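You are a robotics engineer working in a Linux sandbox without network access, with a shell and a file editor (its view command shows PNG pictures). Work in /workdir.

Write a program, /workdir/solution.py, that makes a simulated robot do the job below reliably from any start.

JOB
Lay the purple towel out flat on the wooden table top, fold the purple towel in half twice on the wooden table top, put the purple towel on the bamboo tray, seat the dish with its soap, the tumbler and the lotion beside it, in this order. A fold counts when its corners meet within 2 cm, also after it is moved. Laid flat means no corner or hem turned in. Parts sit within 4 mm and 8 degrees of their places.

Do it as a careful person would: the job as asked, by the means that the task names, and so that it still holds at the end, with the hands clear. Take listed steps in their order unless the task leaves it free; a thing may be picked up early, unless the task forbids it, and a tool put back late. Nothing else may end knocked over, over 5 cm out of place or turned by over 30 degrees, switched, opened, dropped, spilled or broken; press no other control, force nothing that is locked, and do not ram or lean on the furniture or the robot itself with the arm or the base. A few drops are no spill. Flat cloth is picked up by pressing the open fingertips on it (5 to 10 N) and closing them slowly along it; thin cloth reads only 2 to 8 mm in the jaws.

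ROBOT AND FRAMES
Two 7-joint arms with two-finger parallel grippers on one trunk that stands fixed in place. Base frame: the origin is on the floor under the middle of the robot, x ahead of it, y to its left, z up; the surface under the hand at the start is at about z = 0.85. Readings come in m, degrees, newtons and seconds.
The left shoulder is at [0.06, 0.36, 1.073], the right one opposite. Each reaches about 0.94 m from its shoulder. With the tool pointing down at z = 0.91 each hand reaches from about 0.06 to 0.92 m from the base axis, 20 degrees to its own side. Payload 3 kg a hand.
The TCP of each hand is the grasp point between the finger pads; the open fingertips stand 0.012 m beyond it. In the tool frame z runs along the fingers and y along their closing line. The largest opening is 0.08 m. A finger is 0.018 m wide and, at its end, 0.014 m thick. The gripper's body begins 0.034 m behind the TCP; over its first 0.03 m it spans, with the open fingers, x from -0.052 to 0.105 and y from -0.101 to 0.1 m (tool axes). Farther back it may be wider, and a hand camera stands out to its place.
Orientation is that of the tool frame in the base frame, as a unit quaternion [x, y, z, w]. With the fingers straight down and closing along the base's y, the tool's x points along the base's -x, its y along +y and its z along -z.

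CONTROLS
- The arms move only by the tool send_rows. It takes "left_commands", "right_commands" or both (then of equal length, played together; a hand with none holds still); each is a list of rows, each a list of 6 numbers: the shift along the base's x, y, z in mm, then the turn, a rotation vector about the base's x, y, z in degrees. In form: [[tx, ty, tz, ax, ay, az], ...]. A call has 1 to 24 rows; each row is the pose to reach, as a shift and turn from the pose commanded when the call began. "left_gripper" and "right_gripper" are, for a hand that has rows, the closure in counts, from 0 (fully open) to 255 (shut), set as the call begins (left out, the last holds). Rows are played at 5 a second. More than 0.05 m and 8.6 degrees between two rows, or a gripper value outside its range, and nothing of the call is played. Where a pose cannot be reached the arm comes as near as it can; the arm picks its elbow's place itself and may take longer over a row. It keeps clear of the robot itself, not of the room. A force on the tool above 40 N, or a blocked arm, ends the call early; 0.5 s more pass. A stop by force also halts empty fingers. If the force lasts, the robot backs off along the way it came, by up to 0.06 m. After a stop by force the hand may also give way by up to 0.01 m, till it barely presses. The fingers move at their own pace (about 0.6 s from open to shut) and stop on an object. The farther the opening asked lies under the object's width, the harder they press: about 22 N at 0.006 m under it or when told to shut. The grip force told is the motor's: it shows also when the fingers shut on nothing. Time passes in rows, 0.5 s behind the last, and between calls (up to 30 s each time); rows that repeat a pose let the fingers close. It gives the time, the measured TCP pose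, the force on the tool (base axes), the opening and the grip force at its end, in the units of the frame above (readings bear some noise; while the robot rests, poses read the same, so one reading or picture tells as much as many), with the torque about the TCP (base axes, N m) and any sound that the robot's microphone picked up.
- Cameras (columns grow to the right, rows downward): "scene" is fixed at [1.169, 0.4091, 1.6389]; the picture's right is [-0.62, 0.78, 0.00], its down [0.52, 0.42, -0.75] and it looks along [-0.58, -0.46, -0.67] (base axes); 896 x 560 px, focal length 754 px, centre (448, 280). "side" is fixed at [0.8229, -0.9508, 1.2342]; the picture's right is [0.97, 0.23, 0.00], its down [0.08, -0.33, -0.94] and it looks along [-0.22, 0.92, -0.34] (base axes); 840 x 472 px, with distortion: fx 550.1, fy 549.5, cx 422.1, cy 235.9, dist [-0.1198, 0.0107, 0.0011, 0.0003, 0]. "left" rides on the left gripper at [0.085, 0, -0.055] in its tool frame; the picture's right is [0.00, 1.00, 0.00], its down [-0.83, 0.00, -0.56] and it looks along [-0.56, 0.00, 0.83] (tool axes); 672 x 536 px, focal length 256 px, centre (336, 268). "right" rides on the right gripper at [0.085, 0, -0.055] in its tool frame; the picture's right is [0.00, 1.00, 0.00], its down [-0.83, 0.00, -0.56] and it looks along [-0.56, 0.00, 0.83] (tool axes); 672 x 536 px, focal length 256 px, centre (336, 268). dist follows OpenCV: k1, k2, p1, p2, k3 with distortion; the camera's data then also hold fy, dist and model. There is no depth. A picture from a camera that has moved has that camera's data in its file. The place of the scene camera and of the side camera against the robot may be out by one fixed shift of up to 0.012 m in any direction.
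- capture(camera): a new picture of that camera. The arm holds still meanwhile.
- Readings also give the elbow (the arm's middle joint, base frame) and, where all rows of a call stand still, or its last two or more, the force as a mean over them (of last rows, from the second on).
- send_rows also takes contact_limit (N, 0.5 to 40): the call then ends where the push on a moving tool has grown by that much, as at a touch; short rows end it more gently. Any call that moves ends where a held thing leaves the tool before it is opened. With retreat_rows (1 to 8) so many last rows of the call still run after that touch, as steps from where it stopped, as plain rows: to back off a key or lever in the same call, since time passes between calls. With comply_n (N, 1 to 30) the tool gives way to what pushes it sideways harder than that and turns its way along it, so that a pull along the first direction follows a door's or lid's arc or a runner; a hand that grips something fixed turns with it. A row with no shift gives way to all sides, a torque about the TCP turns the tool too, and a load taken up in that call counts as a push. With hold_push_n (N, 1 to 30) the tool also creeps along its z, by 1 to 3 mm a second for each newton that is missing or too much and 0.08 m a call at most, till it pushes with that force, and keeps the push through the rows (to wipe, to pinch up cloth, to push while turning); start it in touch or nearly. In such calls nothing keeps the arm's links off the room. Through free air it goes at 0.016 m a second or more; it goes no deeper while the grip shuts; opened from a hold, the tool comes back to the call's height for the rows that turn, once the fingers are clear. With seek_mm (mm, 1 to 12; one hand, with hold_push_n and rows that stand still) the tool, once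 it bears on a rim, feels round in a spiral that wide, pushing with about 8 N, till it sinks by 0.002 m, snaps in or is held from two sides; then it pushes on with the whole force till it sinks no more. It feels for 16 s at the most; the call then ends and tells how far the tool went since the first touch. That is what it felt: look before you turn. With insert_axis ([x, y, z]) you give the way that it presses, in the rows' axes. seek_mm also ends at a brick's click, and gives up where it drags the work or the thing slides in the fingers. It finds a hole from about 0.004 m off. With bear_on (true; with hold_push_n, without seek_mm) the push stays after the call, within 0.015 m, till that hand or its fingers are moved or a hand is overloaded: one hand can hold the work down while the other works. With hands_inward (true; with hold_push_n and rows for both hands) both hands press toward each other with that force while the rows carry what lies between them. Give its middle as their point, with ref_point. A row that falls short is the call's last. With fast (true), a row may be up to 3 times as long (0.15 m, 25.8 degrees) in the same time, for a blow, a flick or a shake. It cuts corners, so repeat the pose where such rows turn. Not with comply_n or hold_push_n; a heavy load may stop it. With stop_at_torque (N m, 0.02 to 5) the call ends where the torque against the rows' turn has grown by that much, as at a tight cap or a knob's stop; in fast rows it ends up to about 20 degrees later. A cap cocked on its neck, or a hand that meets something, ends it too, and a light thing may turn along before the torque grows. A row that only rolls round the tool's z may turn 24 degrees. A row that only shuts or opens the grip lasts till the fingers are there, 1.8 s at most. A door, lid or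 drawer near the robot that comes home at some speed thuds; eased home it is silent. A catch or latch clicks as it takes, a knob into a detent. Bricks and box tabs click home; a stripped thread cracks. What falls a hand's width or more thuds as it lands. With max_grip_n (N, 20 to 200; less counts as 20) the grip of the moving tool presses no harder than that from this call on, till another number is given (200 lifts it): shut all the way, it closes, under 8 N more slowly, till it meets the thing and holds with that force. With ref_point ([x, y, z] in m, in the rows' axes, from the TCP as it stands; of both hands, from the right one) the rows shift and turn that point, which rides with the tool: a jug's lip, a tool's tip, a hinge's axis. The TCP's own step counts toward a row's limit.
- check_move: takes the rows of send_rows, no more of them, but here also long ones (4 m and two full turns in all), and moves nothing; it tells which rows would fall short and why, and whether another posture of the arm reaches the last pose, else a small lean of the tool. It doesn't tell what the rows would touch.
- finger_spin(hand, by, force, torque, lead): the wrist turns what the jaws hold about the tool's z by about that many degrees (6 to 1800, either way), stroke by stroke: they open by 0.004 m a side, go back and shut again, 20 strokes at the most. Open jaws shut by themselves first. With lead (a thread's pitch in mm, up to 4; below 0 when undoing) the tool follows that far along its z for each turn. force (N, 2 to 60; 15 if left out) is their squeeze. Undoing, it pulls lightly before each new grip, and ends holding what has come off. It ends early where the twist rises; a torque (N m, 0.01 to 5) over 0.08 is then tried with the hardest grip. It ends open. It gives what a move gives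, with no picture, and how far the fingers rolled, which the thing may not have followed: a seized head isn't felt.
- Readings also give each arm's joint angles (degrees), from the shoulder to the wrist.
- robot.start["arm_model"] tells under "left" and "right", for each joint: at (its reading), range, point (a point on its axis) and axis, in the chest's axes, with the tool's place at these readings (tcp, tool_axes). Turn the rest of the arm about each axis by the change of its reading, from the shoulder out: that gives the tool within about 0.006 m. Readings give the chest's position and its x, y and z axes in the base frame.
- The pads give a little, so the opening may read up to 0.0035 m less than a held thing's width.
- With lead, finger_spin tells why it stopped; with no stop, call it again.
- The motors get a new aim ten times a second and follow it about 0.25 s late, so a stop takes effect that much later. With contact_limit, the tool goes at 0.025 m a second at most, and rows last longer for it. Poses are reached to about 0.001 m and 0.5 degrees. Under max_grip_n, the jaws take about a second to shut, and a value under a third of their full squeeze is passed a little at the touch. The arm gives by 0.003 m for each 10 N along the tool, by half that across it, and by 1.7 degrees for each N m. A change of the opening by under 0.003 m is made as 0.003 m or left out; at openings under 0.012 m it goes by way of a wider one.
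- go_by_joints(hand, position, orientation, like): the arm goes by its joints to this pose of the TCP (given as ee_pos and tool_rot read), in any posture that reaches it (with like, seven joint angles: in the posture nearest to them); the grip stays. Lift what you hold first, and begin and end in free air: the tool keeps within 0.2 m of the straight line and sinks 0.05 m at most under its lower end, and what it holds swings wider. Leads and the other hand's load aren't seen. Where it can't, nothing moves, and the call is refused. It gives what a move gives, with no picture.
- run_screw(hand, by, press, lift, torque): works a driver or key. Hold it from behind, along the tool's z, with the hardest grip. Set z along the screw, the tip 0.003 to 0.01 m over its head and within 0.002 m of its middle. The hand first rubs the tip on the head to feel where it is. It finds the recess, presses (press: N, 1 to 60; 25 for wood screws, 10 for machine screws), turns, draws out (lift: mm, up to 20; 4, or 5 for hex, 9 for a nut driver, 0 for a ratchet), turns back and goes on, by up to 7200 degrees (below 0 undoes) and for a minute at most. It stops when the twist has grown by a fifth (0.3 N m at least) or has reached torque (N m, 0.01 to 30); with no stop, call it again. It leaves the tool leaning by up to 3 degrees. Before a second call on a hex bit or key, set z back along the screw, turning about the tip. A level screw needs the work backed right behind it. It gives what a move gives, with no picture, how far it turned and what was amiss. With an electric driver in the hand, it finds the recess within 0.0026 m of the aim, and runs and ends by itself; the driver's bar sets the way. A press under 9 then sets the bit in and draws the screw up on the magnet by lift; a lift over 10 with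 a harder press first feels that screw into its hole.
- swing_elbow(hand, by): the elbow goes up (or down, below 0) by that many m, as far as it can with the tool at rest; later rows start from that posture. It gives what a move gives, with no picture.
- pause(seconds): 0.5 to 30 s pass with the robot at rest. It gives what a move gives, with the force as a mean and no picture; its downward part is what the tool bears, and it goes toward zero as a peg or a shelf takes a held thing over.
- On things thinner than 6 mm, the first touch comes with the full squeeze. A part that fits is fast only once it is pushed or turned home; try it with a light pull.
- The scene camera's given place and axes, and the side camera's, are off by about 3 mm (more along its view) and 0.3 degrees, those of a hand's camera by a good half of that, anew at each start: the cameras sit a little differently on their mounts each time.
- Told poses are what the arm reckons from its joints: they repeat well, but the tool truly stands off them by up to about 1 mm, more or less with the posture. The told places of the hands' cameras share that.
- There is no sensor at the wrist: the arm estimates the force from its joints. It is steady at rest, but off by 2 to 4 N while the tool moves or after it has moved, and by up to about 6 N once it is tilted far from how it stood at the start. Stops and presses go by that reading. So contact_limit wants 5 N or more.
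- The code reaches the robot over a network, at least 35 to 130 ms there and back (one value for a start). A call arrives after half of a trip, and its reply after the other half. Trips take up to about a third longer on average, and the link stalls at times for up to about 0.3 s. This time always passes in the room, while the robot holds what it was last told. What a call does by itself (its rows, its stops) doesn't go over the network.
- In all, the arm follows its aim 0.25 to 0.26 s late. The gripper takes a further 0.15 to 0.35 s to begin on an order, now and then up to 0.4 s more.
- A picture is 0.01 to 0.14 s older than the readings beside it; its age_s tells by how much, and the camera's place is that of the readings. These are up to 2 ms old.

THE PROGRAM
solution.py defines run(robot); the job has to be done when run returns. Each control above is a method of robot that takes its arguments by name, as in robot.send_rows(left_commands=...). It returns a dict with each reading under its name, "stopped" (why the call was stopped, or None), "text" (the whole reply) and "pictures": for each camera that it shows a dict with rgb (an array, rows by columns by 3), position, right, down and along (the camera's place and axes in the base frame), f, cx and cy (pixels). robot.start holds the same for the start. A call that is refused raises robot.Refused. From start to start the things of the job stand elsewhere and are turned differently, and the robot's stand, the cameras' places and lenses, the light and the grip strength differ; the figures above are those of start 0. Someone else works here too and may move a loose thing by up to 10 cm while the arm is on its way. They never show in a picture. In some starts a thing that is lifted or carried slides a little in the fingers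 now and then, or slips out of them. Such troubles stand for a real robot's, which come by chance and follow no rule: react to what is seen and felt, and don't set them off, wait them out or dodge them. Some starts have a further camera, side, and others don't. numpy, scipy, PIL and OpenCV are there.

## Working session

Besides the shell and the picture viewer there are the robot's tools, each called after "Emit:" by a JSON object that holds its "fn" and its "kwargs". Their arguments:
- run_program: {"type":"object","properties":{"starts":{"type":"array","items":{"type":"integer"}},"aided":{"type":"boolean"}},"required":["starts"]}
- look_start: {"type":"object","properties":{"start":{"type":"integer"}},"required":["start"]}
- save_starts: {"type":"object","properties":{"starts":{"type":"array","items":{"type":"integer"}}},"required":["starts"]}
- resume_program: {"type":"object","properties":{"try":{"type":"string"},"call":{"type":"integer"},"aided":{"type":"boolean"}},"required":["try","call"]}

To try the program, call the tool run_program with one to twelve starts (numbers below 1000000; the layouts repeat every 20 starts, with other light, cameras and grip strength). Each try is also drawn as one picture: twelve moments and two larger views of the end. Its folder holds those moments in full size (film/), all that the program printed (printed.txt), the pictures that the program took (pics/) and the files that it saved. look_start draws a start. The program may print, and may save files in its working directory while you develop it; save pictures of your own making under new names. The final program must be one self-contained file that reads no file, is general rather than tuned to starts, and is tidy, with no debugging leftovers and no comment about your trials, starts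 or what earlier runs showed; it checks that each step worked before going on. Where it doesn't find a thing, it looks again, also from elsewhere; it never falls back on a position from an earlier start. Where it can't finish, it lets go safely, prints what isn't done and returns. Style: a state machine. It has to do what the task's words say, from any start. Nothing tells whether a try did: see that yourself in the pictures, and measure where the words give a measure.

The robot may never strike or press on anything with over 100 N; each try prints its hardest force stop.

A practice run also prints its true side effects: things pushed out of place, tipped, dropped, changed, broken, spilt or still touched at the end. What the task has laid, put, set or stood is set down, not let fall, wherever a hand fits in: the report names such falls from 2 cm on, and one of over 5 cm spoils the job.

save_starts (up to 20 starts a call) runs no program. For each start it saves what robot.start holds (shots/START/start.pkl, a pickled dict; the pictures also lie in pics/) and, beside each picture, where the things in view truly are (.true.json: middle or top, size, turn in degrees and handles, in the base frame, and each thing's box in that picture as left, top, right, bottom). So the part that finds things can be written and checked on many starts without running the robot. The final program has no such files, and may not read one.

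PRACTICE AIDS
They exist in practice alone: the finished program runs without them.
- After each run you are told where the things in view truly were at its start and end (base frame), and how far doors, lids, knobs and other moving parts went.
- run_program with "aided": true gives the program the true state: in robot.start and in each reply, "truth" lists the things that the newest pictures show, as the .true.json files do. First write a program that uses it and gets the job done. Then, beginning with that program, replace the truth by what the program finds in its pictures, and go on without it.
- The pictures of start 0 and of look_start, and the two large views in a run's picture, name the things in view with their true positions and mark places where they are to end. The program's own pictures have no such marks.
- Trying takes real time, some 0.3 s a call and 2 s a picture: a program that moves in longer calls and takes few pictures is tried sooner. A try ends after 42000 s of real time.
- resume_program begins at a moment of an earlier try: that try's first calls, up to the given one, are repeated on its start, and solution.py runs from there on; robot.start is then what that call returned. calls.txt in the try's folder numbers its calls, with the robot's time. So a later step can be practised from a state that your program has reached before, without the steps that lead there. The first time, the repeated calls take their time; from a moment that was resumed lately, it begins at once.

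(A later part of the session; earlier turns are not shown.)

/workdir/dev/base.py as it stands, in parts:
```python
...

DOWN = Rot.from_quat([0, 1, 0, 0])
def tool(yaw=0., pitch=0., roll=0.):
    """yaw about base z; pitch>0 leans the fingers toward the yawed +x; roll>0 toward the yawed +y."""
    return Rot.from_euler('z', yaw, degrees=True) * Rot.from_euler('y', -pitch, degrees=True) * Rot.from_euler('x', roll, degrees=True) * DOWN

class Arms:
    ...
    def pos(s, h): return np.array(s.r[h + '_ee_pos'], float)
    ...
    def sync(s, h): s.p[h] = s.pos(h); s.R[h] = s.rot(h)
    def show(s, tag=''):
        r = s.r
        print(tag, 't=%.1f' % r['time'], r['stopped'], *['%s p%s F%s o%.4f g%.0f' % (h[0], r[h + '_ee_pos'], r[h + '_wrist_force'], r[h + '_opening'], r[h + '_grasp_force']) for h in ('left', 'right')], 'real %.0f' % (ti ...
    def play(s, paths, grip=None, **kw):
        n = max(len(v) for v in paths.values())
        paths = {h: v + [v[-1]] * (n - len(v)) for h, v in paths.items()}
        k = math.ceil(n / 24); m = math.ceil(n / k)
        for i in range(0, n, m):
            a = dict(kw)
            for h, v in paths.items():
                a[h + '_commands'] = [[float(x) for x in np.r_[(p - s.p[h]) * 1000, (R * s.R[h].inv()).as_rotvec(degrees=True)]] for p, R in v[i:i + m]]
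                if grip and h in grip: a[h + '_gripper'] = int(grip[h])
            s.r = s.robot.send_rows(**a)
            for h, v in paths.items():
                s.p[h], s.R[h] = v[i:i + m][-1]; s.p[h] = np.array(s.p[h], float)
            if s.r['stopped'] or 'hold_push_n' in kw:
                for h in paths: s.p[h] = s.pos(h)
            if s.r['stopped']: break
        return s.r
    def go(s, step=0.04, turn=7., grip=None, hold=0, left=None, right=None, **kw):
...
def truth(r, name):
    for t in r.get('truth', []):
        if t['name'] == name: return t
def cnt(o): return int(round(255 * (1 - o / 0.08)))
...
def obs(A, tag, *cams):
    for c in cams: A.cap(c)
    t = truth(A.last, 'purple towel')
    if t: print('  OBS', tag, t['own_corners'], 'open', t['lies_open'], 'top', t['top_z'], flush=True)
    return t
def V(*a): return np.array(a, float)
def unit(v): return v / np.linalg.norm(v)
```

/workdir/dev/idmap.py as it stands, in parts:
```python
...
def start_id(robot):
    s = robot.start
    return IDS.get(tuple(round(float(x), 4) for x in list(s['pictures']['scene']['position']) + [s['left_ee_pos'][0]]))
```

```bash
cd /workdir; python3 - <<'E'
s=open('dev/base.py').read()
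s=s.replace("DOWN = Rot","def print(*a, **k):\n    with open('log.txt', 'a') as f: f.write(' '.join(str(x) for x in a) + '\\n')\nDOWN = Rot",1)
s=s.replace("""            if s.r['stopped'] or 'hold_push_n' in kw:
                for h in paths: s.p[h] = s.pos(h)
            if s.r['stopped']: break""","""            short = [l for l in s.r['text'].split('\\n') if 'out of reach' in l or 'short' in l]
            if short: print('   !!', short)
            if s.r['stopped'] or 'hold_push_n' in kw or short:
                for h in paths: s.p[h] = s.pos(h)
            if short:
                for h in paths: s.sync(h)
            if s.r['stopped'] or short: break""")
s=s.replace("r['stopped'], *[","(r['stopped'] or '')[:70], *[")
s=s.replace("t = truth(A.last, 'purple towel')","t = truth(A.last if cams else A.r, 'purple towel')")
open('dev/base.py','w').write(s)
E
cat > dev/p3.py <<'E'
Z = 0.85
def ang(v): return math.degrees(math.atan2(v[1], v[0]))
def flat(p, z): return V(p[0], p[1], z)
def lean(R, axis_yaw, deg):
    a = math.radians(axis_yaw)
    return Rot.from_rotvec(V(math.sin(a), -math.cos(a), 0) * math.radians(deg)) * R
def pinch(A, G, op, top, force=7, grip=40, tag=''):
    A.go(grip={h: cnt(op) for h in G}, **{h: (flat(p, max(Z + 0.06, A.p[h][2] - 0.12)), R) for h, (p, R) in G.items()})
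    A.go(**{h: (flat(p, Z + top + 0.012), R) for h, (p, R) in G.items()}); A.show(tag + ' near')
    A.go(hold_push_n=force, hold=5, **{h: (None, None) for h in G}); A.show('press')
    kw = dict(max_grip_n=grip) if grip else {}
    A.go(hold_push_n=force, hold=5, grip={h: 255 for h in G}, **kw, **{h: (None, None) for h in G}); A.show('shut')
    obs(A, tag + ' shut', *G)
def release(A, hs, op=0.035, up=0.1, shift=(0, 0)):
    A.go(grip={h: cnt(op) for h in hs}, **{h: (None, None) for h in hs}); A.show('opened'); obs(A, 'opened', *hs)
    A.go(**{h: (A.p[h] + [shift[0], shift[1], up], None) for h in hs})
def corners(A):
    return np.array(obs(A, '', 'left')['own_corners'])

def run(robot):
    A = Arms(robot); sid = start_id(robot); print('start', sid)
    t = truth(robot.start, 'purple towel'); C = np.array(t['own_corners']); T = truth(robot.start, 'wooden table top')['top']
    e = T[0] - 0.4; ty = T[1]; yc = ty + 0.275
    P = dict(grip=40, f1op=0.026, f1d=0.022, f1lean=0, f1h=0.15, f1end=0.03, f2='a', drag=None, pull=0.0)
    P.update({11: {}, 31: dict(grip=0, f2='b'), 51: dict(f1lean=-25, f2='c'), 71: dict(f1op=0.02, f1d=0.017, f2='d'), 91: dict(f1h=0.11, f2='e'),
              111: dict(f1lean=-25, f1h=0.11, f1op=0.02, f1d=0.017, f2='f'), 131: dict(pull=0.08, f2='g'), 151: dict(grip=0, f1op=0.035, f1d=0.02, f2='h'),
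              12: dict(drag='slide', pull=0.12), 32: dict(drag='pinch', pull=0.12, f2='b'), 25: dict(drag='slide2', pull=0.08, f2='c'), 45: dict(drag='pinch2', pull=0.08, f2='d')}[sid]); print(P)
    def frame(C):
        u = unit((C[2] - C[1]) * [1, 1, 0]); return u, V(-u[1], u[0], 0), ang(u) - 90
    u, n, a = frame(C)
    if P['drag']:
        goal = V(e + 0.10, ty + 0.17, 0)
        if P['drag'].startswith('slide'):
            p = C[1] + u * 0.03 + n * 0.02
            A.go(grip={'left': cnt(0.02 if P['drag'] == 'slide' else 0.04)}, left=(flat(p, 0.95), tool(a - (90 if P['drag'] == 'slide' else 0))))
            A.go(left=(flat(p, Z + 0.03), None)); f = 6 if P['drag'] == 'slide' else 4
            A.go(hold_push_n=f, hold=5, left=(None, None)); A.show('press')
            A.go(hold_push_n=f, step=0.012, left=(flat(goal, A.p['left'][2]), None)); A.show('slid'); obs(A, 'slid', 'left')
            A.go(left=(A.p['left'] + [0, 0.1, 0.2], tool(0)))
        else:
            p = C[1] + u * 0.02 + n * (0.022 if P['drag'] == 'pinch' else 0.015)
            pinch(A, {'left': (p, tool(a - 90))}, 0.03 if P['drag'] == 'pinch' else 0.075, 0.02, tag='drag')
            A.go(left=(A.p['left'] + [0, 0, 0.008], None))
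            A.go(step=0.02, left=(flat(goal, A.p['left'][2]), tool(-90))); A.show('dragged'); obs(A, 'dragged', 'left')
            release(A, ['left'], 0.035 if P['drag'] == 'pinch' else 0.08)
            A.go(left=(A.p['left'] + [0, 0.2, 0.1], None))
        C = np.array(obs(A, 'after drag', 'scene', 'left')['own_corners']); u, n, a = frame(C)
    B = ('left', 'right')
    pinch(A, {'left': (C[2] - u * 0.022 + n * 0.026, tool(a - 90)), 'right': (C[1] + u * 0.022 + n * 0.022, tool(a + 90))}, 0.03, 0.022, grip=P['grip'], tag='hem')
    w = np.linalg.norm((A.p['left'] - A.p['right'])[:2]) / 2
    Y = {'left': yc + w, 'right': yc - w}; W = {'left': -90, 'right': 90}
    A.go(step=0.025, **{h: (A.p[h] + [0, 0, 0.12], None) for h in B})
    A.go(step=0.03, **{h: (V(e + 0.035, Y[h], 1.21), tool(W[h])) for h in B}, hold=2); A.show('over'); obs(A, 'over', 'side')
    A.go(step=0.025, **{h: (V(e + 0.035, Y[h], 1.16), None) for h in B})
    need = {h: np.interp(np.hypot(e + 0.335 - 0.06, Y[h] - (0.36 if h == 'left' else -0.36)), [0.78, 0.83, 0.87, 0.895], [0, 15, 30, 42]) for h in B}
    A.go(step=0.03, **{h: (V(e + 0.335, Y[h], 0.874 + need[h] * 0.0003), lean(tool(W[h]), 25 if h == 'right' else 0, need[h])) for h in B}); A.show('down'); obs(A, 'down', 'side')
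    release(A, B, up=0.05, shift=(-0.02, 0))
    A.go(**{h: (V(e + 0.1, Y[h], 1.02), tool(W[h])) for h in B})
    C = np.array(obs(A, 'FLAT', 'scene', 'left', 'right')['own_corners'])
    # fold 1
    u = unit((C[3] - C[0]) * [1, 1, 0]); n = V(u[1], -u[0], 0); a = ang(u) - 90; d = P['f1d']
    G = {'left': (C[3] - u * 0.022 + n * d, tool(a - 90)), 'right': (C[0] + u * 0.022 + n * d, tool(a + 90))}
    pinch(A, G, P['f1op'], 0.008, grip=P['grip'], tag='f1')
    if P['pull']:
        A.go(step=0.015, **{h: (A.p[h] + [-0.01, 0, 0.025], None) for h in B})
        A.go(step=0.02, **{h: (A.p[h] - n * P['pull'], None) for h in B})
        C = np.array(obs(A, 'pulled', 'left', 'side')['own_corners'])
    E = {'left': C[2] - u * 0.022 - n * P['f1end'], 'right': C[1] + u * 0.022 - n * P['f1end']}
    paths = {}
    for h in B:
        p0 = A.p[h].copy(); p1 = flat(E[h], Z + 0.024); paths[h] = []
        for s in np.linspace(0, 1, 21)[1:]:
            q = p0 + (p1 - p0) * s; q[2] += P['f1h'] * math.sin(math.pi * s) ** 0.9 if s < 1 else 0
            paths[h].append((q, lean(G[h][1], a, P['f1lean'] * s)))
    A.play({h: v[:10] for h, v in paths.items()}); obs(A, 'f1 mid', 'side', 'left')
    A.play({h: v[10:] for h, v in paths.items()}); A.show('f1 end'); obs(A, 'f1 end', 'side', 'left', 'right')
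    release(A, B, up=0.05, shift=(0.02, 0))
    A.go(left=(V(e + 0.2, yc + 0.05, 1.05), tool(0)), right=(V(e + 0.1, yc - 0.3, 1.05), tool(90)))
    C = np.array(obs(A, 'FOLD1', 'scene', 'left', 'right')['own_corners'])
    # fold 2
    cl, cr = (C[2] + C[3]) / 2, (C[0] + C[1]) / 2
    u = unit((cl - cr) * [1, 1, 0]); n = V(u[1], -u[0], 0); a = ang(u) - 90
    op, d, back, ln = {'a': (0.03, 0.025, 0.08, 0), 'b': (0.05, 0.035, 0.08, 0), 'c': (0.04, 0.015, 0.08, 0), 'd': (0.03, 0.012, 0.08, 0), 'e': (0.03, 0.012, 0.05, 0),
                       'f': (0.04, 0.015, 0.08, 30), 'g': (0.05, 0.022, 0.08, 30), 'h': (0.024, 0.008, 0.07, 30)}[P['f2']]
    pinch(A, {'left': (cl - u * d - n * back, tool(a))}, op, 0.013, grip=P['grip'], tag='f2')
    A.go(right=(cr - u * 0.09 - n * 0.08 + [0, 0, 0.09], tool(90, 0)))
    p0 = A.p['left'].copy(); p1 = flat(cr + u * 0.03 - n * back, Z + 0.034); path = []
    A.go(right=(cr - u * 0.25 - n * 0.08 + [0, 0, 0.13], tool(90, 15)))
    for s in np.linspace(0, 1, 19)[1:]:
        q = p0 + (p1 - p0) * s; q[2] += 0.11 * math.sin(math.pi * s) ** 0.9 if s < 1 else 0
        path.append((q, lean(tool(a), a + 90, ln * s)))
    for i in range(0, 18, 6):
        A.play({'left': path[i:i + 6]}); A.show('f2'); obs(A, 'f2 %d' % i, 'left', 'right')
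    release(A, ['left'], op=0.045, up=0.06, shift=(0, -0.02))
    A.go(left=(V(e + 0.2, yc - 0.05, 1.05), tool(0)))
    obs(A, 'FOLD2', 'scene', 'left', 'right')
E
cat dev/base.py dev/idmap.py dev/p3.py > solution.py
```

```text
(no output)
```

Emit:
{"fn": "run_program", "kwargs": {"starts": [11,31,51,71,91,111,131,151,12,32,25,45], "aided": true}}

```text
start 11: the program crashed; ended at 39 s after 30 calls; force stops 0; side effects: none; picture: runs/006_start11/film.png
truly, at the start (base frame, m): purple towel middle [0.547, 0.232, 0.862], its own corners [[0.593, 0.096, 0.853], [0.601, 0.095, 0.871], [0.553, 0.375, 0.878], [0.479, 0.365, 0.853]], 31% lying open; wooden table top top [0.785, -0.3, 0.85], turned -90.0 degrees; bamboo tray top [0.665, -0.317, 0.856], turned -90.0 degrees; ribbed soap dish middle [0.467, -0.257, 0.864], turned -3.0 degrees; guest soap middle [0.461, -0.36, 0.867], turned -58.0 degrees; teal tumbler middle [0.457, -0.442, 0.894], turned -93.0 degrees; guest lotion bottle middle [0.453, -0.508, 0.894], turned -93.0 degrees; guest goods tray middle [0.461, -0.368, 0.854], turned -93.0 degrees; bamboo guest tray middle [0.665, -0.37, 0.863], turned -90.0 degrees; foundation brush middle [0.81, 0.157, 0.857], turned 87.0 degrees; pink tablet middle [0.73, 0.314, 0.857], turned 90.0 degrees; worn brush head middle [0.898, 0.0, 1.043], turned -90.0 degrees; orange tablet middle [0.709, 0.335, 0.857], turned 90.0 degrees; tablet dish middle [0.73, 0.335, 0.857], turned 90.0 degrees; toothbrush button middle [0.885, 0.0, 0.95], slid to -0.0 (shut 0.0, open 0.003); powder brush middle [0.85, 0.157, 0.86], turned 94.0 degrees
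truly, at the end (base frame, m): purple towel middle [0.578, -0.023, 0.853], its own corners [[0.399, -0.179, 0.853], [0.756, -0.169, 0.857], [0.753, 0.124, 0.856], [0.395, 0.116, 0.854]], 100% lying open; wooden table top top [0.785, -0.3, 0.85], turned -90.0 degrees; bamboo tray top [0.665, -0.317, 0.856], turned -90.0 degrees; ribbed soap dish middle [0.467, -0.257, 0.864], turned -3.0 degrees; guest soap middle [0.461, -0.36, 0.867], turned -58.0 degrees; teal tumbler middle [0.457, -0.442, 0.894], turned -93.0 degrees; guest lotion bottle middle [0.453, -0.508, 0.894], turned -93.0 degrees; guest goods tray middle [0.461, -0.368, 0.854], turned -93.0 degrees; bamboo guest tray middle [0.665, -0.37, 0.863], turned -90.0 degrees; foundation brush middle [0.81, 0.157, 0.857], turned 87.0 degrees; tablet dish middle [0.73, 0.335, 0.857], turned 90.0 degrees; powder brush middle [0.85, 0.157, 0.86], turned 94.0 degrees; new brush head middle [0.862, -0.05, 0.892], turned 90.0 degrees; toothbrush button middle [0.885, 0.0, 0.95], slid to -0.0 (shut 0.0, open 0.003)
truly, parts that move: toothbrush button slides from 0 (shut) to 3 (open) mm: -0 at the start, -0 to -0 on the way, -0 at the end; battery tester button slides from 0 (shut) to 3 (open) mm: -0 at the start, -0 to -0 on the way, -0 at the end
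Traceback (most recent call last):
  File "solution.py", line 150, in run
    A.play({h: v[10:] for h, v in paths.items()}); A.show('f1 end'); obs(A, 'f1 end', 'side', 'left', 'right')
    ~~~~~~^^^^^^^^^^^^^^^^^^^^^^^^^^^^^^^^^^^^^^^
  File "solution.py", line 32, in play
    s.r = s.robot.send_rows(**a)
          ~~~~~~~~~~~~~~~~~^^^^^
Refused: row 1 steps farther than a row can; nothing moved

start 31: the program ran to its end; ended at 72 s after 64 calls; force stops 0; side effects: none; picture: runs/006_start31/film.png
truly, at the start (base frame, m): purple towel middle [0.547, 0.232, 0.862], its own corners [[0.593, 0.096, 0.853], [0.601, 0.095, 0.871], [0.553, 0.375, 0.878], [0.479, 0.365, 0.853]], 31% lying open; wooden table top top [0.785, -0.3, 0.85], turned -90.0 degrees; bamboo tray top [0.665, -0.317, 0.856], turned -90.0 degrees; ribbed soap dish middle [0.467, -0.257, 0.864], turned -3.0 degrees; guest soap middle [0.461, -0.36, 0.867], turned -58.0 degrees; teal tumbler middle [0.457, -0.442, 0.894], turned -93.0 degrees; guest lotion bottle middle [0.453, -0.508, 0.894], turned -93.0 degrees; guest goods tray middle [0.461, -0.368, 0.854], turned -93.0 degrees; bamboo guest tray middle [0.665, -0.37, 0.863], turned -90.0 degrees; worn brush head middle [0.898, 0.0, 1.043], turned -90.0 degrees; pink tablet middle [0.73, 0.314, 0.857], turned 90.0 degrees; orange tablet middle [0.709, 0.335, 0.857], turned 90.0 degrees; foundation brush middle [0.81, 0.157, 0.857], turned 87.0 degrees; tablet dish middle [0.73, 0.335, 0.857], turned 90.0 degrees; yellow tablet middle [0.751, 0.335, 0.857], turned 90.0 degrees; white tablet middle [0.73, 0.356, 0.857], turned 90.0 degrees
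truly, at the end (base frame, m): purple towel middle [0.676, -0.092, 0.866], its own corners [[0.771, -0.136, 0.859], [0.762, -0.13, 0.853], [0.756, -0.1, 0.881], [0.772, -0.116, 0.882]], 23% lying open; wooden table top top [0.785, -0.3, 0.85], turned -90.0 degrees; bamboo tray top [0.665, -0.317, 0.856], turned -90.0 degrees; ribbed soap dish middle [0.467, -0.257, 0.864], turned -3.0 degrees; guest soap middle [0.461, -0.36, 0.867], turned -58.0 degrees; teal tumbler middle [0.457, -0.442, 0.894], turned -93.0 degrees; guest lotion bottle middle [0.453, -0.508, 0.894], turned -93.0 degrees; bamboo guest tray middle [0.665, -0.37, 0.863], turned -90.0 degrees; guest goods tray middle [0.461, -0.368, 0.854], turned -93.0 degrees; nail lamp start button middle [0.967, -0.551, 0.958], slid to -0.0 (shut 0.0, open 0.003); new brush head middle [0.862, -0.05, 0.892], turned 90.0 degrees; worn brush head middle [0.898, 0.0, 1.043], turned -90.0 degrees; nail lamp middle [1.0, -0.515, 0.903], turned -90.0 degrees; toothbrush button middle [0.885, 0.0, 0.95], slid to -0.0 (shut 0.0, open 0.003); battery charger middle [0.995, -0.315, 0.869], turned -90.0 degrees; electric toothbrush middle [0.9, 0.0, 0.925], turned -90.0 degrees
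truly, parts that move: brush washer start button slides from 0 (shut) to 3 (open) mm: -0 at the start, -0 to -0 on the way, -0 at the end; battery tester button slides from 0 (shut) to 3 (open) mm: -0 at the start, -0 to -0 on the way, -0 at the end; toothbrush button slides from 0 (shut) to 3 (open) mm: -0 at the start, -0 to -0 on the way, -0 at the end; nail lamp start button slides from 0 (shut) to 3 (open) mm: -0 at the start, -0 to -0 on the way, -0 at the end; tweezers leg turns from 6 (shut) to 0 (open) degrees: -0 at the start, -0 to -0 on the way, -0 at the end

start 51: the program ran to its end; ended at 67 s after 64 calls; force stops 0; side effects: none; picture: runs/006_start51/film.png
truly, at the start (base frame, m): purple towel middle [0.547, 0.232, 0.862], its own corners [[0.593, 0.097, 0.853], [0.6, 0.096, 0.871], [0.553, 0.375, 0.878], [0.479, 0.365, 0.853]], 31% lying open; wooden table top top [0.785, -0.3, 0.85], turned -90.0 degrees; bamboo tray top [0.665, -0.316, 0.856], turned -90.0 degrees; ribbed soap dish middle [0.467, -0.256, 0.864], turned -3.0 degrees; guest soap middle [0.462, -0.36, 0.867], turned -58.0 degrees; teal tumbler middle [0.457, -0.442, 0.894], turned -93.0 degrees; guest lotion bottle middle [0.453, -0.508, 0.894], turned -93.0 degrees; guest goods tray middle [0.461, -0.368, 0.854], turned -93.0 degrees; bamboo guest tray middle [0.665, -0.37, 0.863], turned -90.0 degrees; worn brush head middle [0.898, 0.0, 1.043], turned -90.0 degrees; foundation brush middle [0.81, 0.157, 0.857], turned 87.0 degrees; toothbrush button middle [0.885, 0.0, 0.95], slid to -0.0 (shut 0.0, open 0.003); pink tablet middle [0.73, 0.314, 0.857], turned 90.0 degrees; powder brush middle [0.85, 0.157, 0.86], turned 94.0 degrees; orange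 tablet middle [0.709, 0.335, 0.857], turned 90.0 degrees; tablet dish middle [0.73, 0.335, 0.857], turned 90.0 degrees
truly, at the end (base frame, m): purple towel middle [0.593, -0.095, 0.86], its own corners [[0.454, -0.2, 0.853], [0.776, -0.171, 0.858], [0.641, 0.059, 0.856], [0.451, -0.135, 0.863]], 56% lying open; wooden table top top [0.785, -0.3, 0.85], turned -90.0 degrees; bamboo tray top [0.665, -0.316, 0.856], turned -90.0 degrees; ribbed soap dish middle [0.467, -0.256, 0.864], turned -3.0 degrees; guest soap middle [0.462, -0.36, 0.867], turned -58.0 degrees; teal tumbler middle [0.457, -0.442, 0.894], turned -93.0 degrees; guest lotion bottle middle [0.453, -0.508, 0.894], turned -93.0 degrees; bamboo guest tray middle [0.665, -0.37, 0.863], turned -90.0 degrees; guest goods tray middle [0.461, -0.368, 0.854], turned -93.0 degrees; new brush head middle [0.862, -0.05, 0.892], turned 90.0 degrees; worn brush head middle [0.898, 0.0, 1.043], turned -90.0 degrees; toothbrush button middle [0.885, 0.0, 0.95], slid to -0.0 (shut 0.0, open 0.003); electric toothbrush middle [0.9, 0.0, 0.925], turned -90.0 degrees; foundation brush middle [0.81, 0.157, 0.857], turned 87.0 degrees; tweezers leg middle [0.727, -0.763, 0.858], turned to -0.0 degrees (shut 6.0, open 0.0); tweezers middle [0.733, -0.765, 0.858], turned -88.0 degrees
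truly, parts that move: toothbrush button slides from 0 (shut) to 3 (open) mm: -0 at the start, -0 to -0 on the way, -0 at the end; tweezers leg turns from 6 (shut) to 0 (open) degrees: -0 at the start, -0 to -0 on the way, -0 at the end; nail lamp start button slides from 0 (shut) to 3 (open) mm: -0 at the start, -0 to -0 on the way, -0 at the end

start 71: the program ran to its end; ended at 65 s after 64 calls; force stops 0; side effects: none; picture: runs/006_start71/film.png
truly, at the start (base frame, m): purple towel middle [0.547, 0.232, 0.862], its own corners [[0.593, 0.097, 0.853], [0.6, 0.096, 0.871], [0.553, 0.375, 0.878], [0.479, 0.365, 0.853]], 31% lying open; wooden table top top [0.785, -0.3, 0.85], turned -90.0 degrees; bamboo tray top [0.665, -0.316, 0.856], turned -90.0 degrees; ribbed soap dish middle [0.467, -0.256, 0.864], turned -3.0 degrees; guest soap middle [0.462, -0.36, 0.867], turned -58.0 degrees; teal tumbler middle [0.457, -0.442, 0.894], turned -93.0 degrees; guest lotion bottle middle [0.453, -0.508, 0.894], turned -93.0 degrees; guest goods tray middle [0.461, -0.368, 0.854], turned -93.0 degrees; bamboo guest tray middle [0.665, -0.37, 0.863], turned -90.0 degrees
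truly, at the end (base frame, m): purple towel middle [0.569, -0.083, 0.859], its own corners [[0.396, -0.172, 0.853], [0.754, -0.169, 0.856], [0.622, 0.058, 0.857], [0.409, -0.152, 0.871]], 58% lying open; wooden table top top [0.785, -0.3, 0.85], turned -90.0 degrees; bamboo tray top [0.665, -0.316, 0.856], turned -90.0 degrees; ribbed soap dish middle [0.467, -0.256, 0.864], turned -3.0 degrees; guest soap middle [0.462, -0.36, 0.867], turned -58.0 degrees; teal tumbler middle [0.457, -0.442, 0.894], turned -93.0 degrees; guest lotion bottle middle [0.453, -0.508, 0.894], turned -93.0 degrees; guest goods tray middle [0.461, -0.368, 0.854], turned -93.0 degrees; bamboo guest tray middle [0.665, -0.37, 0.863], turned -90.0 degrees; new brush head middle [0.862, -0.05, 0.892], turned 90.0 degrees; worn brush head middle [0.898, 0.0, 1.043], turned -90.0 degrees; toothbrush button middle [0.885, 0.0, 0.95], slid to -0.0 (shut 0.0, open 0.003); electric toothbrush middle [0.9, 0.0, 0.925], turned -90.0 degrees; foundation brush middle [0.81, 0.157, 0.857], turned 87.0 degrees; powder brush middle [0.85, 0.157, 0.86], turned 94.0 degrees; battery tester middle [0.97, -0.185, 0.867], turned -90.0 degrees
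truly, parts that move: toothbrush button slides from 0 (shut) to 3 (open) mm: -0 at the start, -0 to -0 on the way, -0 at the end

start 91: the program ran to its end; ended at 71 s after 64 calls; force stops 0; side effects: none; picture: runs/006_start91/film.png
truly, at the start (base frame, m): purple towel middle [0.547, 0.232, 0.862], its own corners [[0.593, 0.096, 0.853], [0.601, 0.095, 0.871], [0.553, 0.375, 0.878], [0.479, 0.365, 0.853]], 31% lying open; wooden table top top [0.785, -0.3, 0.85], turned -90.0 degrees; bamboo tray top [0.665, -0.317, 0.856], turned -90.0 degrees; ribbed soap dish middle [0.467, -0.257, 0.864], turned -3.0 degrees; guest soap middle [0.461, -0.36, 0.867], turned -58.0 degrees; teal tumbler middle [0.457, -0.442, 0.894], turned -93.0 degrees; guest lotion bottle middle [0.453, -0.508, 0.894], turned -93.0 degrees; guest goods tray middle [0.461, -0.368, 0.854], turned -93.0 degrees; bamboo guest tray middle [0.665, -0.37, 0.863], turned -90.0 degrees; orange tablet middle [0.709, 0.335, 0.857], turned 90.0 degrees; pink tablet middle [0.73, 0.314, 0.857], turned 90.0 degrees; worn brush head middle [0.898, 0.0, 1.043], turned -90.0 degrees; foundation brush middle [0.81, 0.157, 0.857], turned 87.0 degrees; tablet dish middle [0.73, 0.335, 0.857], turned 90.0 degrees; white tablet middle [0.73, 0.356, 0.857], turned 90.0 degrees; yellow tablet middle [0.751, 0.335, 0.857], turned 90.0 degrees
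truly, at the end (base frame, m): purple towel middle [0.679, -0.06, 0.861], its own corners [[0.753, -0.164, 0.862], [0.758, -0.163, 0.856], [0.755, 0.122, 0.866], [0.746, -0.169, 0.869]], 39% lying open; wooden table top top [0.785, -0.3, 0.85], turned -90.0 degrees; bamboo tray top [0.665, -0.317, 0.856], turned -90.0 degrees; ribbed soap dish middle [0.467, -0.257, 0.864], turned -3.0 degrees; guest soap middle [0.461, -0.36, 0.867], turned -58.0 degrees; teal tumbler middle [0.457, -0.442, 0.894], turned -93.0 degrees; bamboo guest tray middle [0.665, -0.37, 0.863], turned -90.0 degrees; guest goods tray middle [0.461, -0.368, 0.854], turned -93.0 degrees; new brush head middle [0.862, -0.05, 0.892], turned 90.0 degrees; worn brush head middle [0.898, 0.0, 1.043], turned -90.0 degrees; toothbrush button middle [0.885, 0.0, 0.95], slid to -0.0 (shut 0.0, open 0.003); nail lamp start button middle [0.967, -0.551, 0.958], slid to -0.0 (shut 0.0, open 0.003); electric toothbrush middle [0.9, 0.0, 0.925], turned -90.0 degrees; nail lamp middle [1.0, -0.515, 0.903], turned -90.0 degrees; battery charger middle [0.995, -0.315, 0.869], turned -90.0 degrees; tweezers middle [0.733, -0.765, 0.858], turned -88.0 degrees
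truly, parts that move: toothbrush button slides from 0 (shut) to 3 (open) mm: -0 at the start, -0 to -0 on the way, -0 at the end; brush washer start button slides from 0 (shut) to 3 (open) mm: -0 at the start, -0 to -0 on the way, -0 at the end; battery tester button slides from 0 (shut) to 3 (open) mm: -0 at the start, -0 to -0 on the way, -0 at the end; nail lamp start button slides from 0 (shut) to 3 (open) mm: -0 at the start, -0 to -0 on the way, -0 at the end

start 111: the program crashed; ended at 42 s after 30 calls; force stops 0; side effects: none; picture: runs/006_start111/film.png
truly, at the start (base frame, m): purple towel middle [0.547, 0.232, 0.862], its own corners [[0.593, 0.097, 0.853], [0.6, 0.096, 0.871], [0.553, 0.375, 0.878], [0.479, 0.365, 0.853]], 31% lying open; wooden table top top [0.785, -0.3, 0.85], turned -90.0 degrees; bamboo tray top [0.665, -0.316, 0.856], turned -90.0 degrees; ribbed soap dish middle [0.467, -0.256, 0.864], turned -3.0 degrees; guest soap middle [0.462, -0.36, 0.867], turned -58.0 degrees; teal tumbler middle [0.457, -0.442, 0.894], turned -93.0 degrees; guest lotion bottle middle [0.453, -0.508, 0.894], turned -93.0 degrees; guest goods tray middle [0.461, -0.368, 0.854], turned -93.0 degrees; bamboo guest tray middle [0.665, -0.37, 0.863], turned -90.0 degrees; worn brush head middle [0.898, 0.0, 1.043], turned -90.0 degrees; toothbrush button middle [0.885, 0.0, 0.95], slid to -0.0 (shut 0.0, open 0.003); foundation brush middle [0.81, 0.157, 0.857], turned 87.0 degrees; new brush head middle [0.862, -0.05, 0.892], turned 90.0 degrees; electric toothbrush middle [0.9, 0.0, 0.925], turned -90.0 degrees; powder brush middle [0.85, 0.157, 0.86], turned 94.0 degrees; pink tablet middle [0.73, 0.314, 0.857], turned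 90.0 degrees
truly, at the end (base frame, m): purple towel middle [0.581, -0.026, 0.853], its own corners [[0.4, -0.183, 0.853], [0.758, -0.172, 0.856], [0.756, 0.121, 0.856], [0.398, 0.114, 0.853]], 100% lying open; wooden table top top [0.785, -0.3, 0.85], turned -90.0 degrees; bamboo tray top [0.665, -0.316, 0.856], turned -90.0 degrees; ribbed soap dish middle [0.467, -0.256, 0.864], turned -3.0 degrees; guest soap middle [0.462, -0.36, 0.867], turned -58.0 degrees; teal tumbler middle [0.457, -0.442, 0.894], turned -93.0 degrees; guest lotion bottle middle [0.453, -0.508, 0.894], turned -93.0 degrees; guest goods tray middle [0.461, -0.368, 0.854], turned -93.0 degrees; bamboo guest tray middle [0.665, -0.37, 0.863], turned -90.0 degrees; orange tablet middle [0.709, 0.335, 0.857], turned 90.0 degrees; pink tablet middle [0.73, 0.314, 0.857], turned 90.0 degrees; foundation brush middle [0.81, 0.157, 0.857], turned 87.0 degrees; tablet dish middle [0.73, 0.335, 0.857], turned 90.0 degrees; white tablet middle [0.73, 0.356, 0.857], turned 90.0 degrees; yellow tablet middle [0.751, 0.335, 0.857], turned 90.0 degrees; tap parts tray middle [0.67, 0.0, 0.594], turned -90.0 degrees
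truly, parts that move: toothbrush button slides from 0 (shut) to 3 (open) mm: -0 at the start, -0 to -0 on the way, -0 at the end
Traceback (most recent call last):
  File "solution.py", line 150, in run
    A.play({h: v[10:] for h, v in paths.items()}); A.show('f1 end'); obs(A, 'f1 end', 'side', 'left', 'right')
    ~~~~~~^^^^^^^^^^^^^^^^^^^^^^^^^^^^^^^^^^^^^^^
  File "solution.py", line 32, in play
    s.r = s.robot.send_rows(**a)
          ~~~~~~~~~~~~~~~~~^^^^^
Refused: row 1 steps farther than a row can; nothing moved

start 131: the program ran to its end; ended at 76 s after 68 calls; force stops 0; side effects: none; picture: runs/006_start131/film.png
truly, at the start (base frame, m): purple towel middle [0.547, 0.232, 0.862], its own corners [[0.593, 0.096, 0.853], [0.601, 0.095, 0.871], [0.553, 0.375, 0.878], [0.479, 0.365, 0.853]], 31% lying open; wooden table top top [0.785, -0.3, 0.85], turned -90.0 degrees; bamboo tray top [0.665, -0.317, 0.856], turned -90.0 degrees; ribbed soap dish middle [0.467, -0.257, 0.864], turned -3.0 degrees; guest soap middle [0.461, -0.36, 0.867], turned -58.0 degrees; teal tumbler middle [0.457, -0.442, 0.894], turned -93.0 degrees; guest lotion bottle middle [0.453, -0.508, 0.894], turned -93.0 degrees; bamboo guest tray middle [0.665, -0.37, 0.863], turned -90.0 degrees; guest goods tray middle [0.461, -0.368, 0.854], turned -93.0 degrees; worn brush head middle [0.898, 0.0, 1.043], turned -90.0 degrees; foundation brush middle [0.81, 0.157, 0.857], turned 87.0 degrees; pink tablet middle [0.73, 0.314, 0.857], turned 90.0 degrees; orange tablet middle [0.709, 0.335, 0.857], turned 90.0 degrees; toothbrush button middle [0.885, 0.0, 0.95], slid to -0.0 (shut 0.0, open 0.003); tablet dish middle [0.73, 0.335, 0.857], turned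 90.0 degrees; yellow tablet middle [0.751, 0.335, 0.857], turned 90.0 degrees
truly, at the end (base frame, m): purple towel middle [0.577, -0.12, 0.866], its own corners [[0.602, -0.217, 0.893], [0.657, -0.202, 0.867], [0.66, 0.053, 0.855], [0.46, -0.189, 0.872]], 36% lying open; wooden table top top [0.785, -0.3, 0.85], turned -90.0 degrees; bamboo tray top [0.665, -0.317, 0.856], turned -90.0 degrees; ribbed soap dish middle [0.467, -0.257, 0.864], turned -3.0 degrees; guest soap middle [0.461, -0.36, 0.867], turned -58.0 degrees; teal tumbler middle [0.457, -0.442, 0.894], turned -93.0 degrees; guest lotion bottle middle [0.453, -0.508, 0.894], turned -93.0 degrees; bamboo guest tray middle [0.665, -0.37, 0.863], turned -90.0 degrees; guest goods tray middle [0.461, -0.368, 0.854], turned -93.0 degrees; nail lamp start button middle [0.967, -0.551, 0.958], slid to -0.0 (shut 0.0, open 0.003); new brush head middle [0.862, -0.05, 0.892], turned 90.0 degrees; worn brush head middle [0.898, 0.0, 1.043], turned -90.0 degrees; toothbrush button middle [0.885, 0.0, 0.95], slid to -0.0 (shut 0.0, open 0.003); tweezers leg middle [0.727, -0.764, 0.858], turned to -0.0 degrees (shut 6.0, open 0.0); tweezers middle [0.733, -0.765, 0.858], turned -88.0 degrees; electric toothbrush middle [0.9, 0.0, 0.925], turned -90.0 degrees
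truly, parts that move: toothbrush button slides from 0 (shut) to 3 (open) mm: -0 at the start, -0 to -0 on the way, -0 at the end; battery tester button slides from 0 (shut) to 3 (open) mm: -0 at the start, -0 to -0 on the way, -0 at the end; brush washer start button slides from 0 (shut) to 3 (open) mm: -0 at the start, -0 to -0 on the way, -0 at the end; nail lamp start button slides from 0 (shut) to 3 (open) mm: -0 at the start, -0 to -0 on the way, -0 at the end; tweezers leg turns from 6 (shut) to 0 (open) degrees: -0 at the start, -0 to -0 on the way, -0 at the end

start 151: the program crashed; ended at 64 s after 52 calls; force stops 0; side effects: none; picture: runs/006_start151/film.png
truly, at the start (base frame, m): purple towel middle [0.547, 0.232, 0.862], its own corners [[0.593, 0.097, 0.853], [0.6, 0.096, 0.871], [0.553, 0.375, 0.878], [0.479, 0.365, 0.853]], 31% lying open; wooden table top top [0.785, -0.3, 0.85], turned -90.0 degrees; bamboo tray top [0.665, -0.316, 0.856], turned -90.0 degrees; ribbed soap dish middle [0.467, -0.256, 0.864], turned -3.0 degrees; guest soap middle [0.462, -0.36, 0.867], turned -58.0 degrees; teal tumbler middle [0.457, -0.442, 0.894], turned -93.0 degrees; guest lotion bottle middle [0.453, -0.508, 0.894], turned -93.0 degrees; guest goods tray middle [0.461, -0.368, 0.854], turned -93.0 degrees; bamboo guest tray middle [0.665, -0.37, 0.863], turned -90.0 degrees
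truly, at the end (base frame, m): purple towel middle [0.672, -0.021, 0.857], its own corners [[0.772, -0.17, 0.86], [0.759, -0.167, 0.854], [0.742, 0.127, 0.855], [0.761, 0.119, 0.86]], 51% lying open; wooden table top top [0.785, -0.3, 0.85], turned -90.0 degrees; bamboo tray top [0.665, -0.316, 0.856], turned -90.0 degrees; ribbed soap dish middle [0.467, -0.256, 0.864], turned -3.0 degrees; guest soap middle [0.462, -0.36, 0.867], turned -58.0 degrees; teal tumbler middle [0.457, -0.442, 0.894], turned -93.0 degrees; guest lotion bottle middle [0.453, -0.508, 0.894], turned -93.0 degrees; bamboo guest tray middle [0.665, -0.37, 0.863], turned -90.0 degrees; foundation brush middle [0.81, 0.157, 0.857], turned 87.0 degrees; powder brush middle [0.85, 0.157, 0.86], turned 94.0 degrees; new brush head middle [0.862, -0.05, 0.892], turned 90.0 degrees; electric toothbrush middle [0.9, 0.0, 0.925], turned -90.0 degrees; pink tablet middle [0.73, 0.314, 0.857], turned 90.0 degrees; worn brush head middle [0.898, 0.0, 1.043], turned -90.0 degrees; tablet dish middle [0.73, 0.335, 0.857], turned 90.0 degrees; guest goods tray middle [0.461, -0.368, 0.854], turned -93.0 degrees
truly, parts that move: toothbrush button slides from 0 (shut) to 3 (open) mm: -0 at the start, -0 to -0 on the way, -0 at the end; brush washer start button slides from 0 (shut) to 3 (open) mm: -0 at the start, -0 to -0 on the way, -0 at the end; battery tester button slides from 0 (shut) to 3 (open) mm: -0 at the start, -0 to -0 on the way, -0 at the end
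Traceback (most recent call last):
  File "solution.py", line 167, in run
    A.play({'left': path[i:i + 6]}); A.show('f2'); obs(A, 'f2 %d' % i, 'left', 'right')
    ~~~~~~^^^^^^^^^^^^^^^^^^^^^^^^^
  File "solution.py", line 32, in play
    s.r = s.robot.send_rows(**a)
          ~~~~~~~~~~~~~~~~~^^^^^
Refused: row 1 steps farther than a row can; nothing moved

start 12: the program ran to its end; ended at 95 s after 76 calls; force stops 0; side effects: none; picture: runs/006_start12/film.png
truly, at the start (base frame, m): purple towel middle [0.683, 0.444, 0.862], its own corners [[0.679, 0.301, 0.853], [0.686, 0.298, 0.871], [0.738, 0.576, 0.878], [0.666, 0.593, 0.853]], 31% lying open; wooden table top top [0.935, -0.1, 0.85], turned -90.0 degrees; bamboo tray top [0.815, -0.117, 0.856], turned -90.0 degrees; ribbed soap dish middle [0.617, -0.063, 0.864], turned -3.0 degrees; guest soap middle [0.611, -0.167, 0.867], turned -58.0 degrees; teal tumbler middle [0.606, -0.249, 0.894], turned -93.0 degrees; guest lotion bottle middle [0.603, -0.315, 0.894], turned -93.0 degrees; guest goods tray middle [0.61, -0.175, 0.854], turned -93.0 degrees; bamboo guest tray middle [0.815, -0.17, 0.863], turned -90.0 degrees
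truly, at the end (base frame, m): purple towel middle [0.657, 0.237, 0.862], its own corners [[0.534, 0.178, 0.854], [0.803, 0.104, 0.853], [0.756, 0.397, 0.857], [0.593, 0.238, 0.873]], 56% lying open; wooden table top top [0.935, -0.1, 0.85], turned -90.0 degrees; bamboo tray top [0.815, -0.117, 0.856], turned -90.0 degrees; ribbed soap dish middle [0.617, -0.063, 0.864], turned -3.0 degrees; guest soap middle [0.611, -0.167, 0.867], turned -58.0 degrees; teal tumbler middle [0.606, -0.249, 0.894], turned -93.0 degrees; guest lotion bottle middle [0.603, -0.315, 0.894], turned -93.0 degrees; guest goods tray middle [0.61, -0.175, 0.854], turned -93.0 degrees; bamboo guest tray middle [0.815, -0.17, 0.863], turned -90.0 degrees; new brush head middle [1.012, 0.15, 0.892], turned 90.0 degrees; worn brush head middle [1.048, 0.2, 1.043], turned -90.0 degrees; toothbrush button middle [1.035, 0.2, 0.95], slid to -0.0 (shut 0.0, open 0.003); electric toothbrush middle [1.05, 0.2, 0.925], turned -90.0 degrees; foundation brush middle [0.96, 0.357, 0.857], turned 87.0 degrees; powder brush middle [1.0, 0.357, 0.86], turned 94.0 degrees; battery tester middle [1.12, 0.015, 0.867], turned -90.0 degrees
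truly, parts that move: toothbrush button slides from 0 (shut) to 3 (open) mm: -0 at the start, -0 to -0 on the way, -0 at the end; brush washer start button slides from 0 (shut) to 3 (open) mm: -0 at the start, -0 to -0 on the way, -0 at the end

start 32: the program ran to its end; ended at 108 s after 82 calls; force stops 0; side effects: none; picture: runs/006_start32/film.png
truly, at the start (base frame, m): purple towel middle [0.683, 0.444, 0.862], its own corners [[0.679, 0.301, 0.853], [0.686, 0.298, 0.871], [0.738, 0.576, 0.878], [0.665, 0.593, 0.853]], 31% lying open; wooden table top top [0.935, -0.1, 0.85], turned -90.0 degrees; bamboo tray top [0.815, -0.116, 0.856], turned -90.0 degrees; ribbed soap dish middle [0.617, -0.063, 0.864], turned -3.0 degrees; guest soap middle [0.611, -0.167, 0.867], turned -58.0 degrees; teal tumbler middle [0.607, -0.249, 0.894], turned -93.0 degrees; guest lotion bottle middle [0.603, -0.315, 0.894], turned -93.0 degrees; guest goods tray middle [0.611, -0.175, 0.854], turned -93.0 degrees; bamboo guest tray middle [0.815, -0.17, 0.863], turned -90.0 degrees
truly, at the end (base frame, m): purple towel middle [0.696, 0.135, 0.865], its own corners [[0.651, 0.01, 0.856], [0.741, 0.01, 0.856], [0.778, 0.289, 0.856], [0.613, 0.074, 0.867]], 39% lying open; wooden table top top [0.935, -0.1, 0.85], turned -90.0 degrees; bamboo tray top [0.815, -0.116, 0.856], turned -90.0 degrees; ribbed soap dish middle [0.617, -0.063, 0.864], turned -3.0 degrees; guest soap middle [0.611, -0.167, 0.867], turned -58.0 degrees; teal tumbler middle [0.607, -0.249, 0.894], turned -93.0 degrees; guest lotion bottle middle [0.603, -0.315, 0.894], turned -93.0 degrees; guest goods tray middle [0.611, -0.175, 0.854], turned -93.0 degrees; bamboo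 guest tray middle [0.815, -0.17, 0.863], turned -90.0 degrees; new brush head middle [1.012, 0.15, 0.892], turned 90.0 degrees; worn brush head middle [1.048, 0.2, 1.043], turned -90.0 degrees; toothbrush button middle [1.035, 0.2, 0.95], slid to -0.0 (shut 0.0, open 0.003); electric toothbrush middle [1.05, 0.2, 0.925], turned -90.0 degrees; foundation brush middle [0.96, 0.357, 0.857], turned 87.0 degrees; powder brush middle [1.0, 0.357, 0.86], turned 94.0 degrees; tweezers leg middle [0.877, -0.563, 0.858], turned to -0.0 degrees (shut 6.0, open 0.0)
truly, parts that move: toothbrush button slides from 0 (shut) to 3 (open) mm: -0 at the start, -0 to -0 on the way, -0 at the end; tweezers leg turns from 6 (shut) to 0 (open) degrees: -0 at the start, -0 to -0 on the way, -0 at the end

start 25: the program ran to its end; ended at 90 s after 76 calls; force stops 0; side effects: none; picture: runs/006_start25/film.png
truly, at the start (base frame, m): purple towel middle [0.672, 0.428, 0.862], its own corners [[0.669, 0.285, 0.853], [0.676, 0.282, 0.871], [0.726, 0.56, 0.878], [0.654, 0.577, 0.853]], 31% lying open; wooden table top top [0.885, -0.1, 0.85], turned -90.0 degrees; bamboo tray top [0.765, -0.117, 0.856], turned -90.0 degrees; ribbed soap dish middle [0.546, -0.081, 0.864], turned 4.0 degrees; guest soap middle [0.554, -0.185, 0.867], turned -51.0 degrees; teal tumbler middle [0.56, -0.267, 0.894], turned -86.0 degrees; guest lotion bottle middle [0.566, -0.333, 0.894], turned -86.0 degrees; guest goods tray middle [0.555, -0.193, 0.854], turned -86.0 degrees; bamboo guest tray middle [0.765, -0.17, 0.863], turned -90.0 degrees; orange tablet middle [0.809, 0.535, 0.857], turned 90.0 degrees; pink tablet middle [0.83, 0.514, 0.857], turned 90.0 degrees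; tablet dish middle [0.83, 0.535, 0.857], turned 90.0 degrees; foundation brush middle [0.91, 0.357, 0.857], turned 87.0 degrees; white tablet middle [0.83, 0.556, 0.857], turned 90.0 degrees
truly, at the end (base frame, m): purple towel middle [0.658, 0.251, 0.858], its own corners [[0.486, 0.231, 0.853], [0.786, 0.089, 0.853], [0.759, 0.386, 0.857], [0.702, 0.412, 0.869]], 63% lying open; wooden table top top [0.885, -0.1, 0.85], turned -90.0 degrees; bamboo tray top [0.765, -0.117, 0.856], turned -90.0 degrees; ribbed soap dish middle [0.546, -0.081, 0.864], turned 4.0 degrees; guest soap middle [0.554, -0.185, 0.867], turned -51.0 degrees; teal tumbler middle [0.56, -0.267, 0.894], turned -86.0 degrees; guest lotion bottle middle [0.566, -0.333, 0.894], turned -86.0 degrees; guest goods tray middle [0.555, -0.193, 0.854], turned -86.0 degrees; new brush head middle [0.962, 0.15, 0.892], turned 90.0 degrees; worn brush head middle [0.998, 0.2, 1.043], turned -90.0 degrees; toothbrush button middle [0.985, 0.2, 0.95], slid to -0.0 (shut 0.0, open 0.003); bamboo guest tray middle [0.765, -0.17, 0.863], turned -90.0 degrees; electric toothbrush middle [1.0, 0.2, 0.925], turned -90.0 degrees; foundation brush middle [0.91, 0.357, 0.857], turned 87.0 degrees; powder brush middle [0.95, 0.357, 0.86], turned 94.0 degrees; battery tester middle [1.07, 0.015, 0.867], turned -90.0 degrees
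truly, parts that move: toothbrush button slides from 0 (shut) to 3 (open) mm: -0 at the start, -0 to -0 on the way, -0 at the end; brush washer start button slides from 0 (shut) to 3 (open) mm: -0 at the start, -0 to -0 on the way, -0 at the end; battery tester button slides from 0 (shut) to 3 (open) mm: -0 at the start, -0 to -0 on the way, -0 at the end

start 45: the program ran to its end; ended at 90 s after 82 calls; force stops 0; side effects: none; picture: runs/006_start45/film.png
truly, at the start (base frame, m): purple towel middle [0.672, 0.428, 0.862], its own corners [[0.669, 0.285, 0.853], [0.676, 0.282, 0.871], [0.726, 0.56, 0.878], [0.654, 0.577, 0.853]], 31% lying open; wooden table top top [0.885, -0.1, 0.85], turned -90.0 degrees; bamboo tray top [0.765, -0.117, 0.856], turned -90.0 degrees; ribbed soap dish middle [0.546, -0.081, 0.864], turned 4.0 degrees; guest soap middle [0.554, -0.185, 0.867], turned -51.0 degrees; teal tumbler middle [0.56, -0.267, 0.894], turned -86.0 degrees; guest lotion bottle middle [0.566, -0.333, 0.894], turned -86.0 degrees; guest goods tray middle [0.555, -0.193, 0.854], turned -86.0 degrees; bamboo guest tray middle [0.765, -0.17, 0.863], turned -90.0 degrees
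truly, at the end (base frame, m): purple towel middle [0.697, 0.219, 0.865], its own corners [[0.733, 0.091, 0.88], [0.714, 0.087, 0.853], [0.769, 0.366, 0.865], [0.645, 0.142, 0.865]], 33% lying open; wooden table top top [0.885, -0.1, 0.85], turned -90.0 degrees; bamboo tray top [0.765, -0.117, 0.856], turned -90.0 degrees; ribbed soap dish middle [0.546, -0.081, 0.864], turned 4.0 degrees; guest soap middle [0.554, -0.185, 0.867], turned -51.0 degrees; teal tumbler middle [0.56, -0.267, 0.894], turned -86.0 degrees; guest lotion bottle middle [0.566, -0.333, 0.894], turned -86.0 degrees; guest goods tray middle [0.555, -0.193, 0.854], turned -86.0 degrees; bamboo guest tray middle [0.765, -0.17, 0.863], turned -90.0 degrees; new brush head middle [0.962, 0.15, 0.892], turned 90.0 degrees; worn brush head middle [0.998, 0.2, 1.043], turned -90.0 degrees; toothbrush button middle [0.985, 0.2, 0.95], slid to -0.0 (shut 0.0, open 0.003); electric toothbrush middle [1.0, 0.2, 0.925], turned -90.0 degrees; foundation brush middle [0.91, 0.357, 0.857], turned 87.0 degrees; powder brush middle [0.95, 0.357, 0.86], turned 94.0 degrees; battery tester middle [1.07, 0.015, 0.867], turned -90.0 degrees
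truly, parts that move: toothbrush button slides from 0 (shut) to 3 (open) mm: -0 at the start, -0 to -0 on the way, -0 at the end
```

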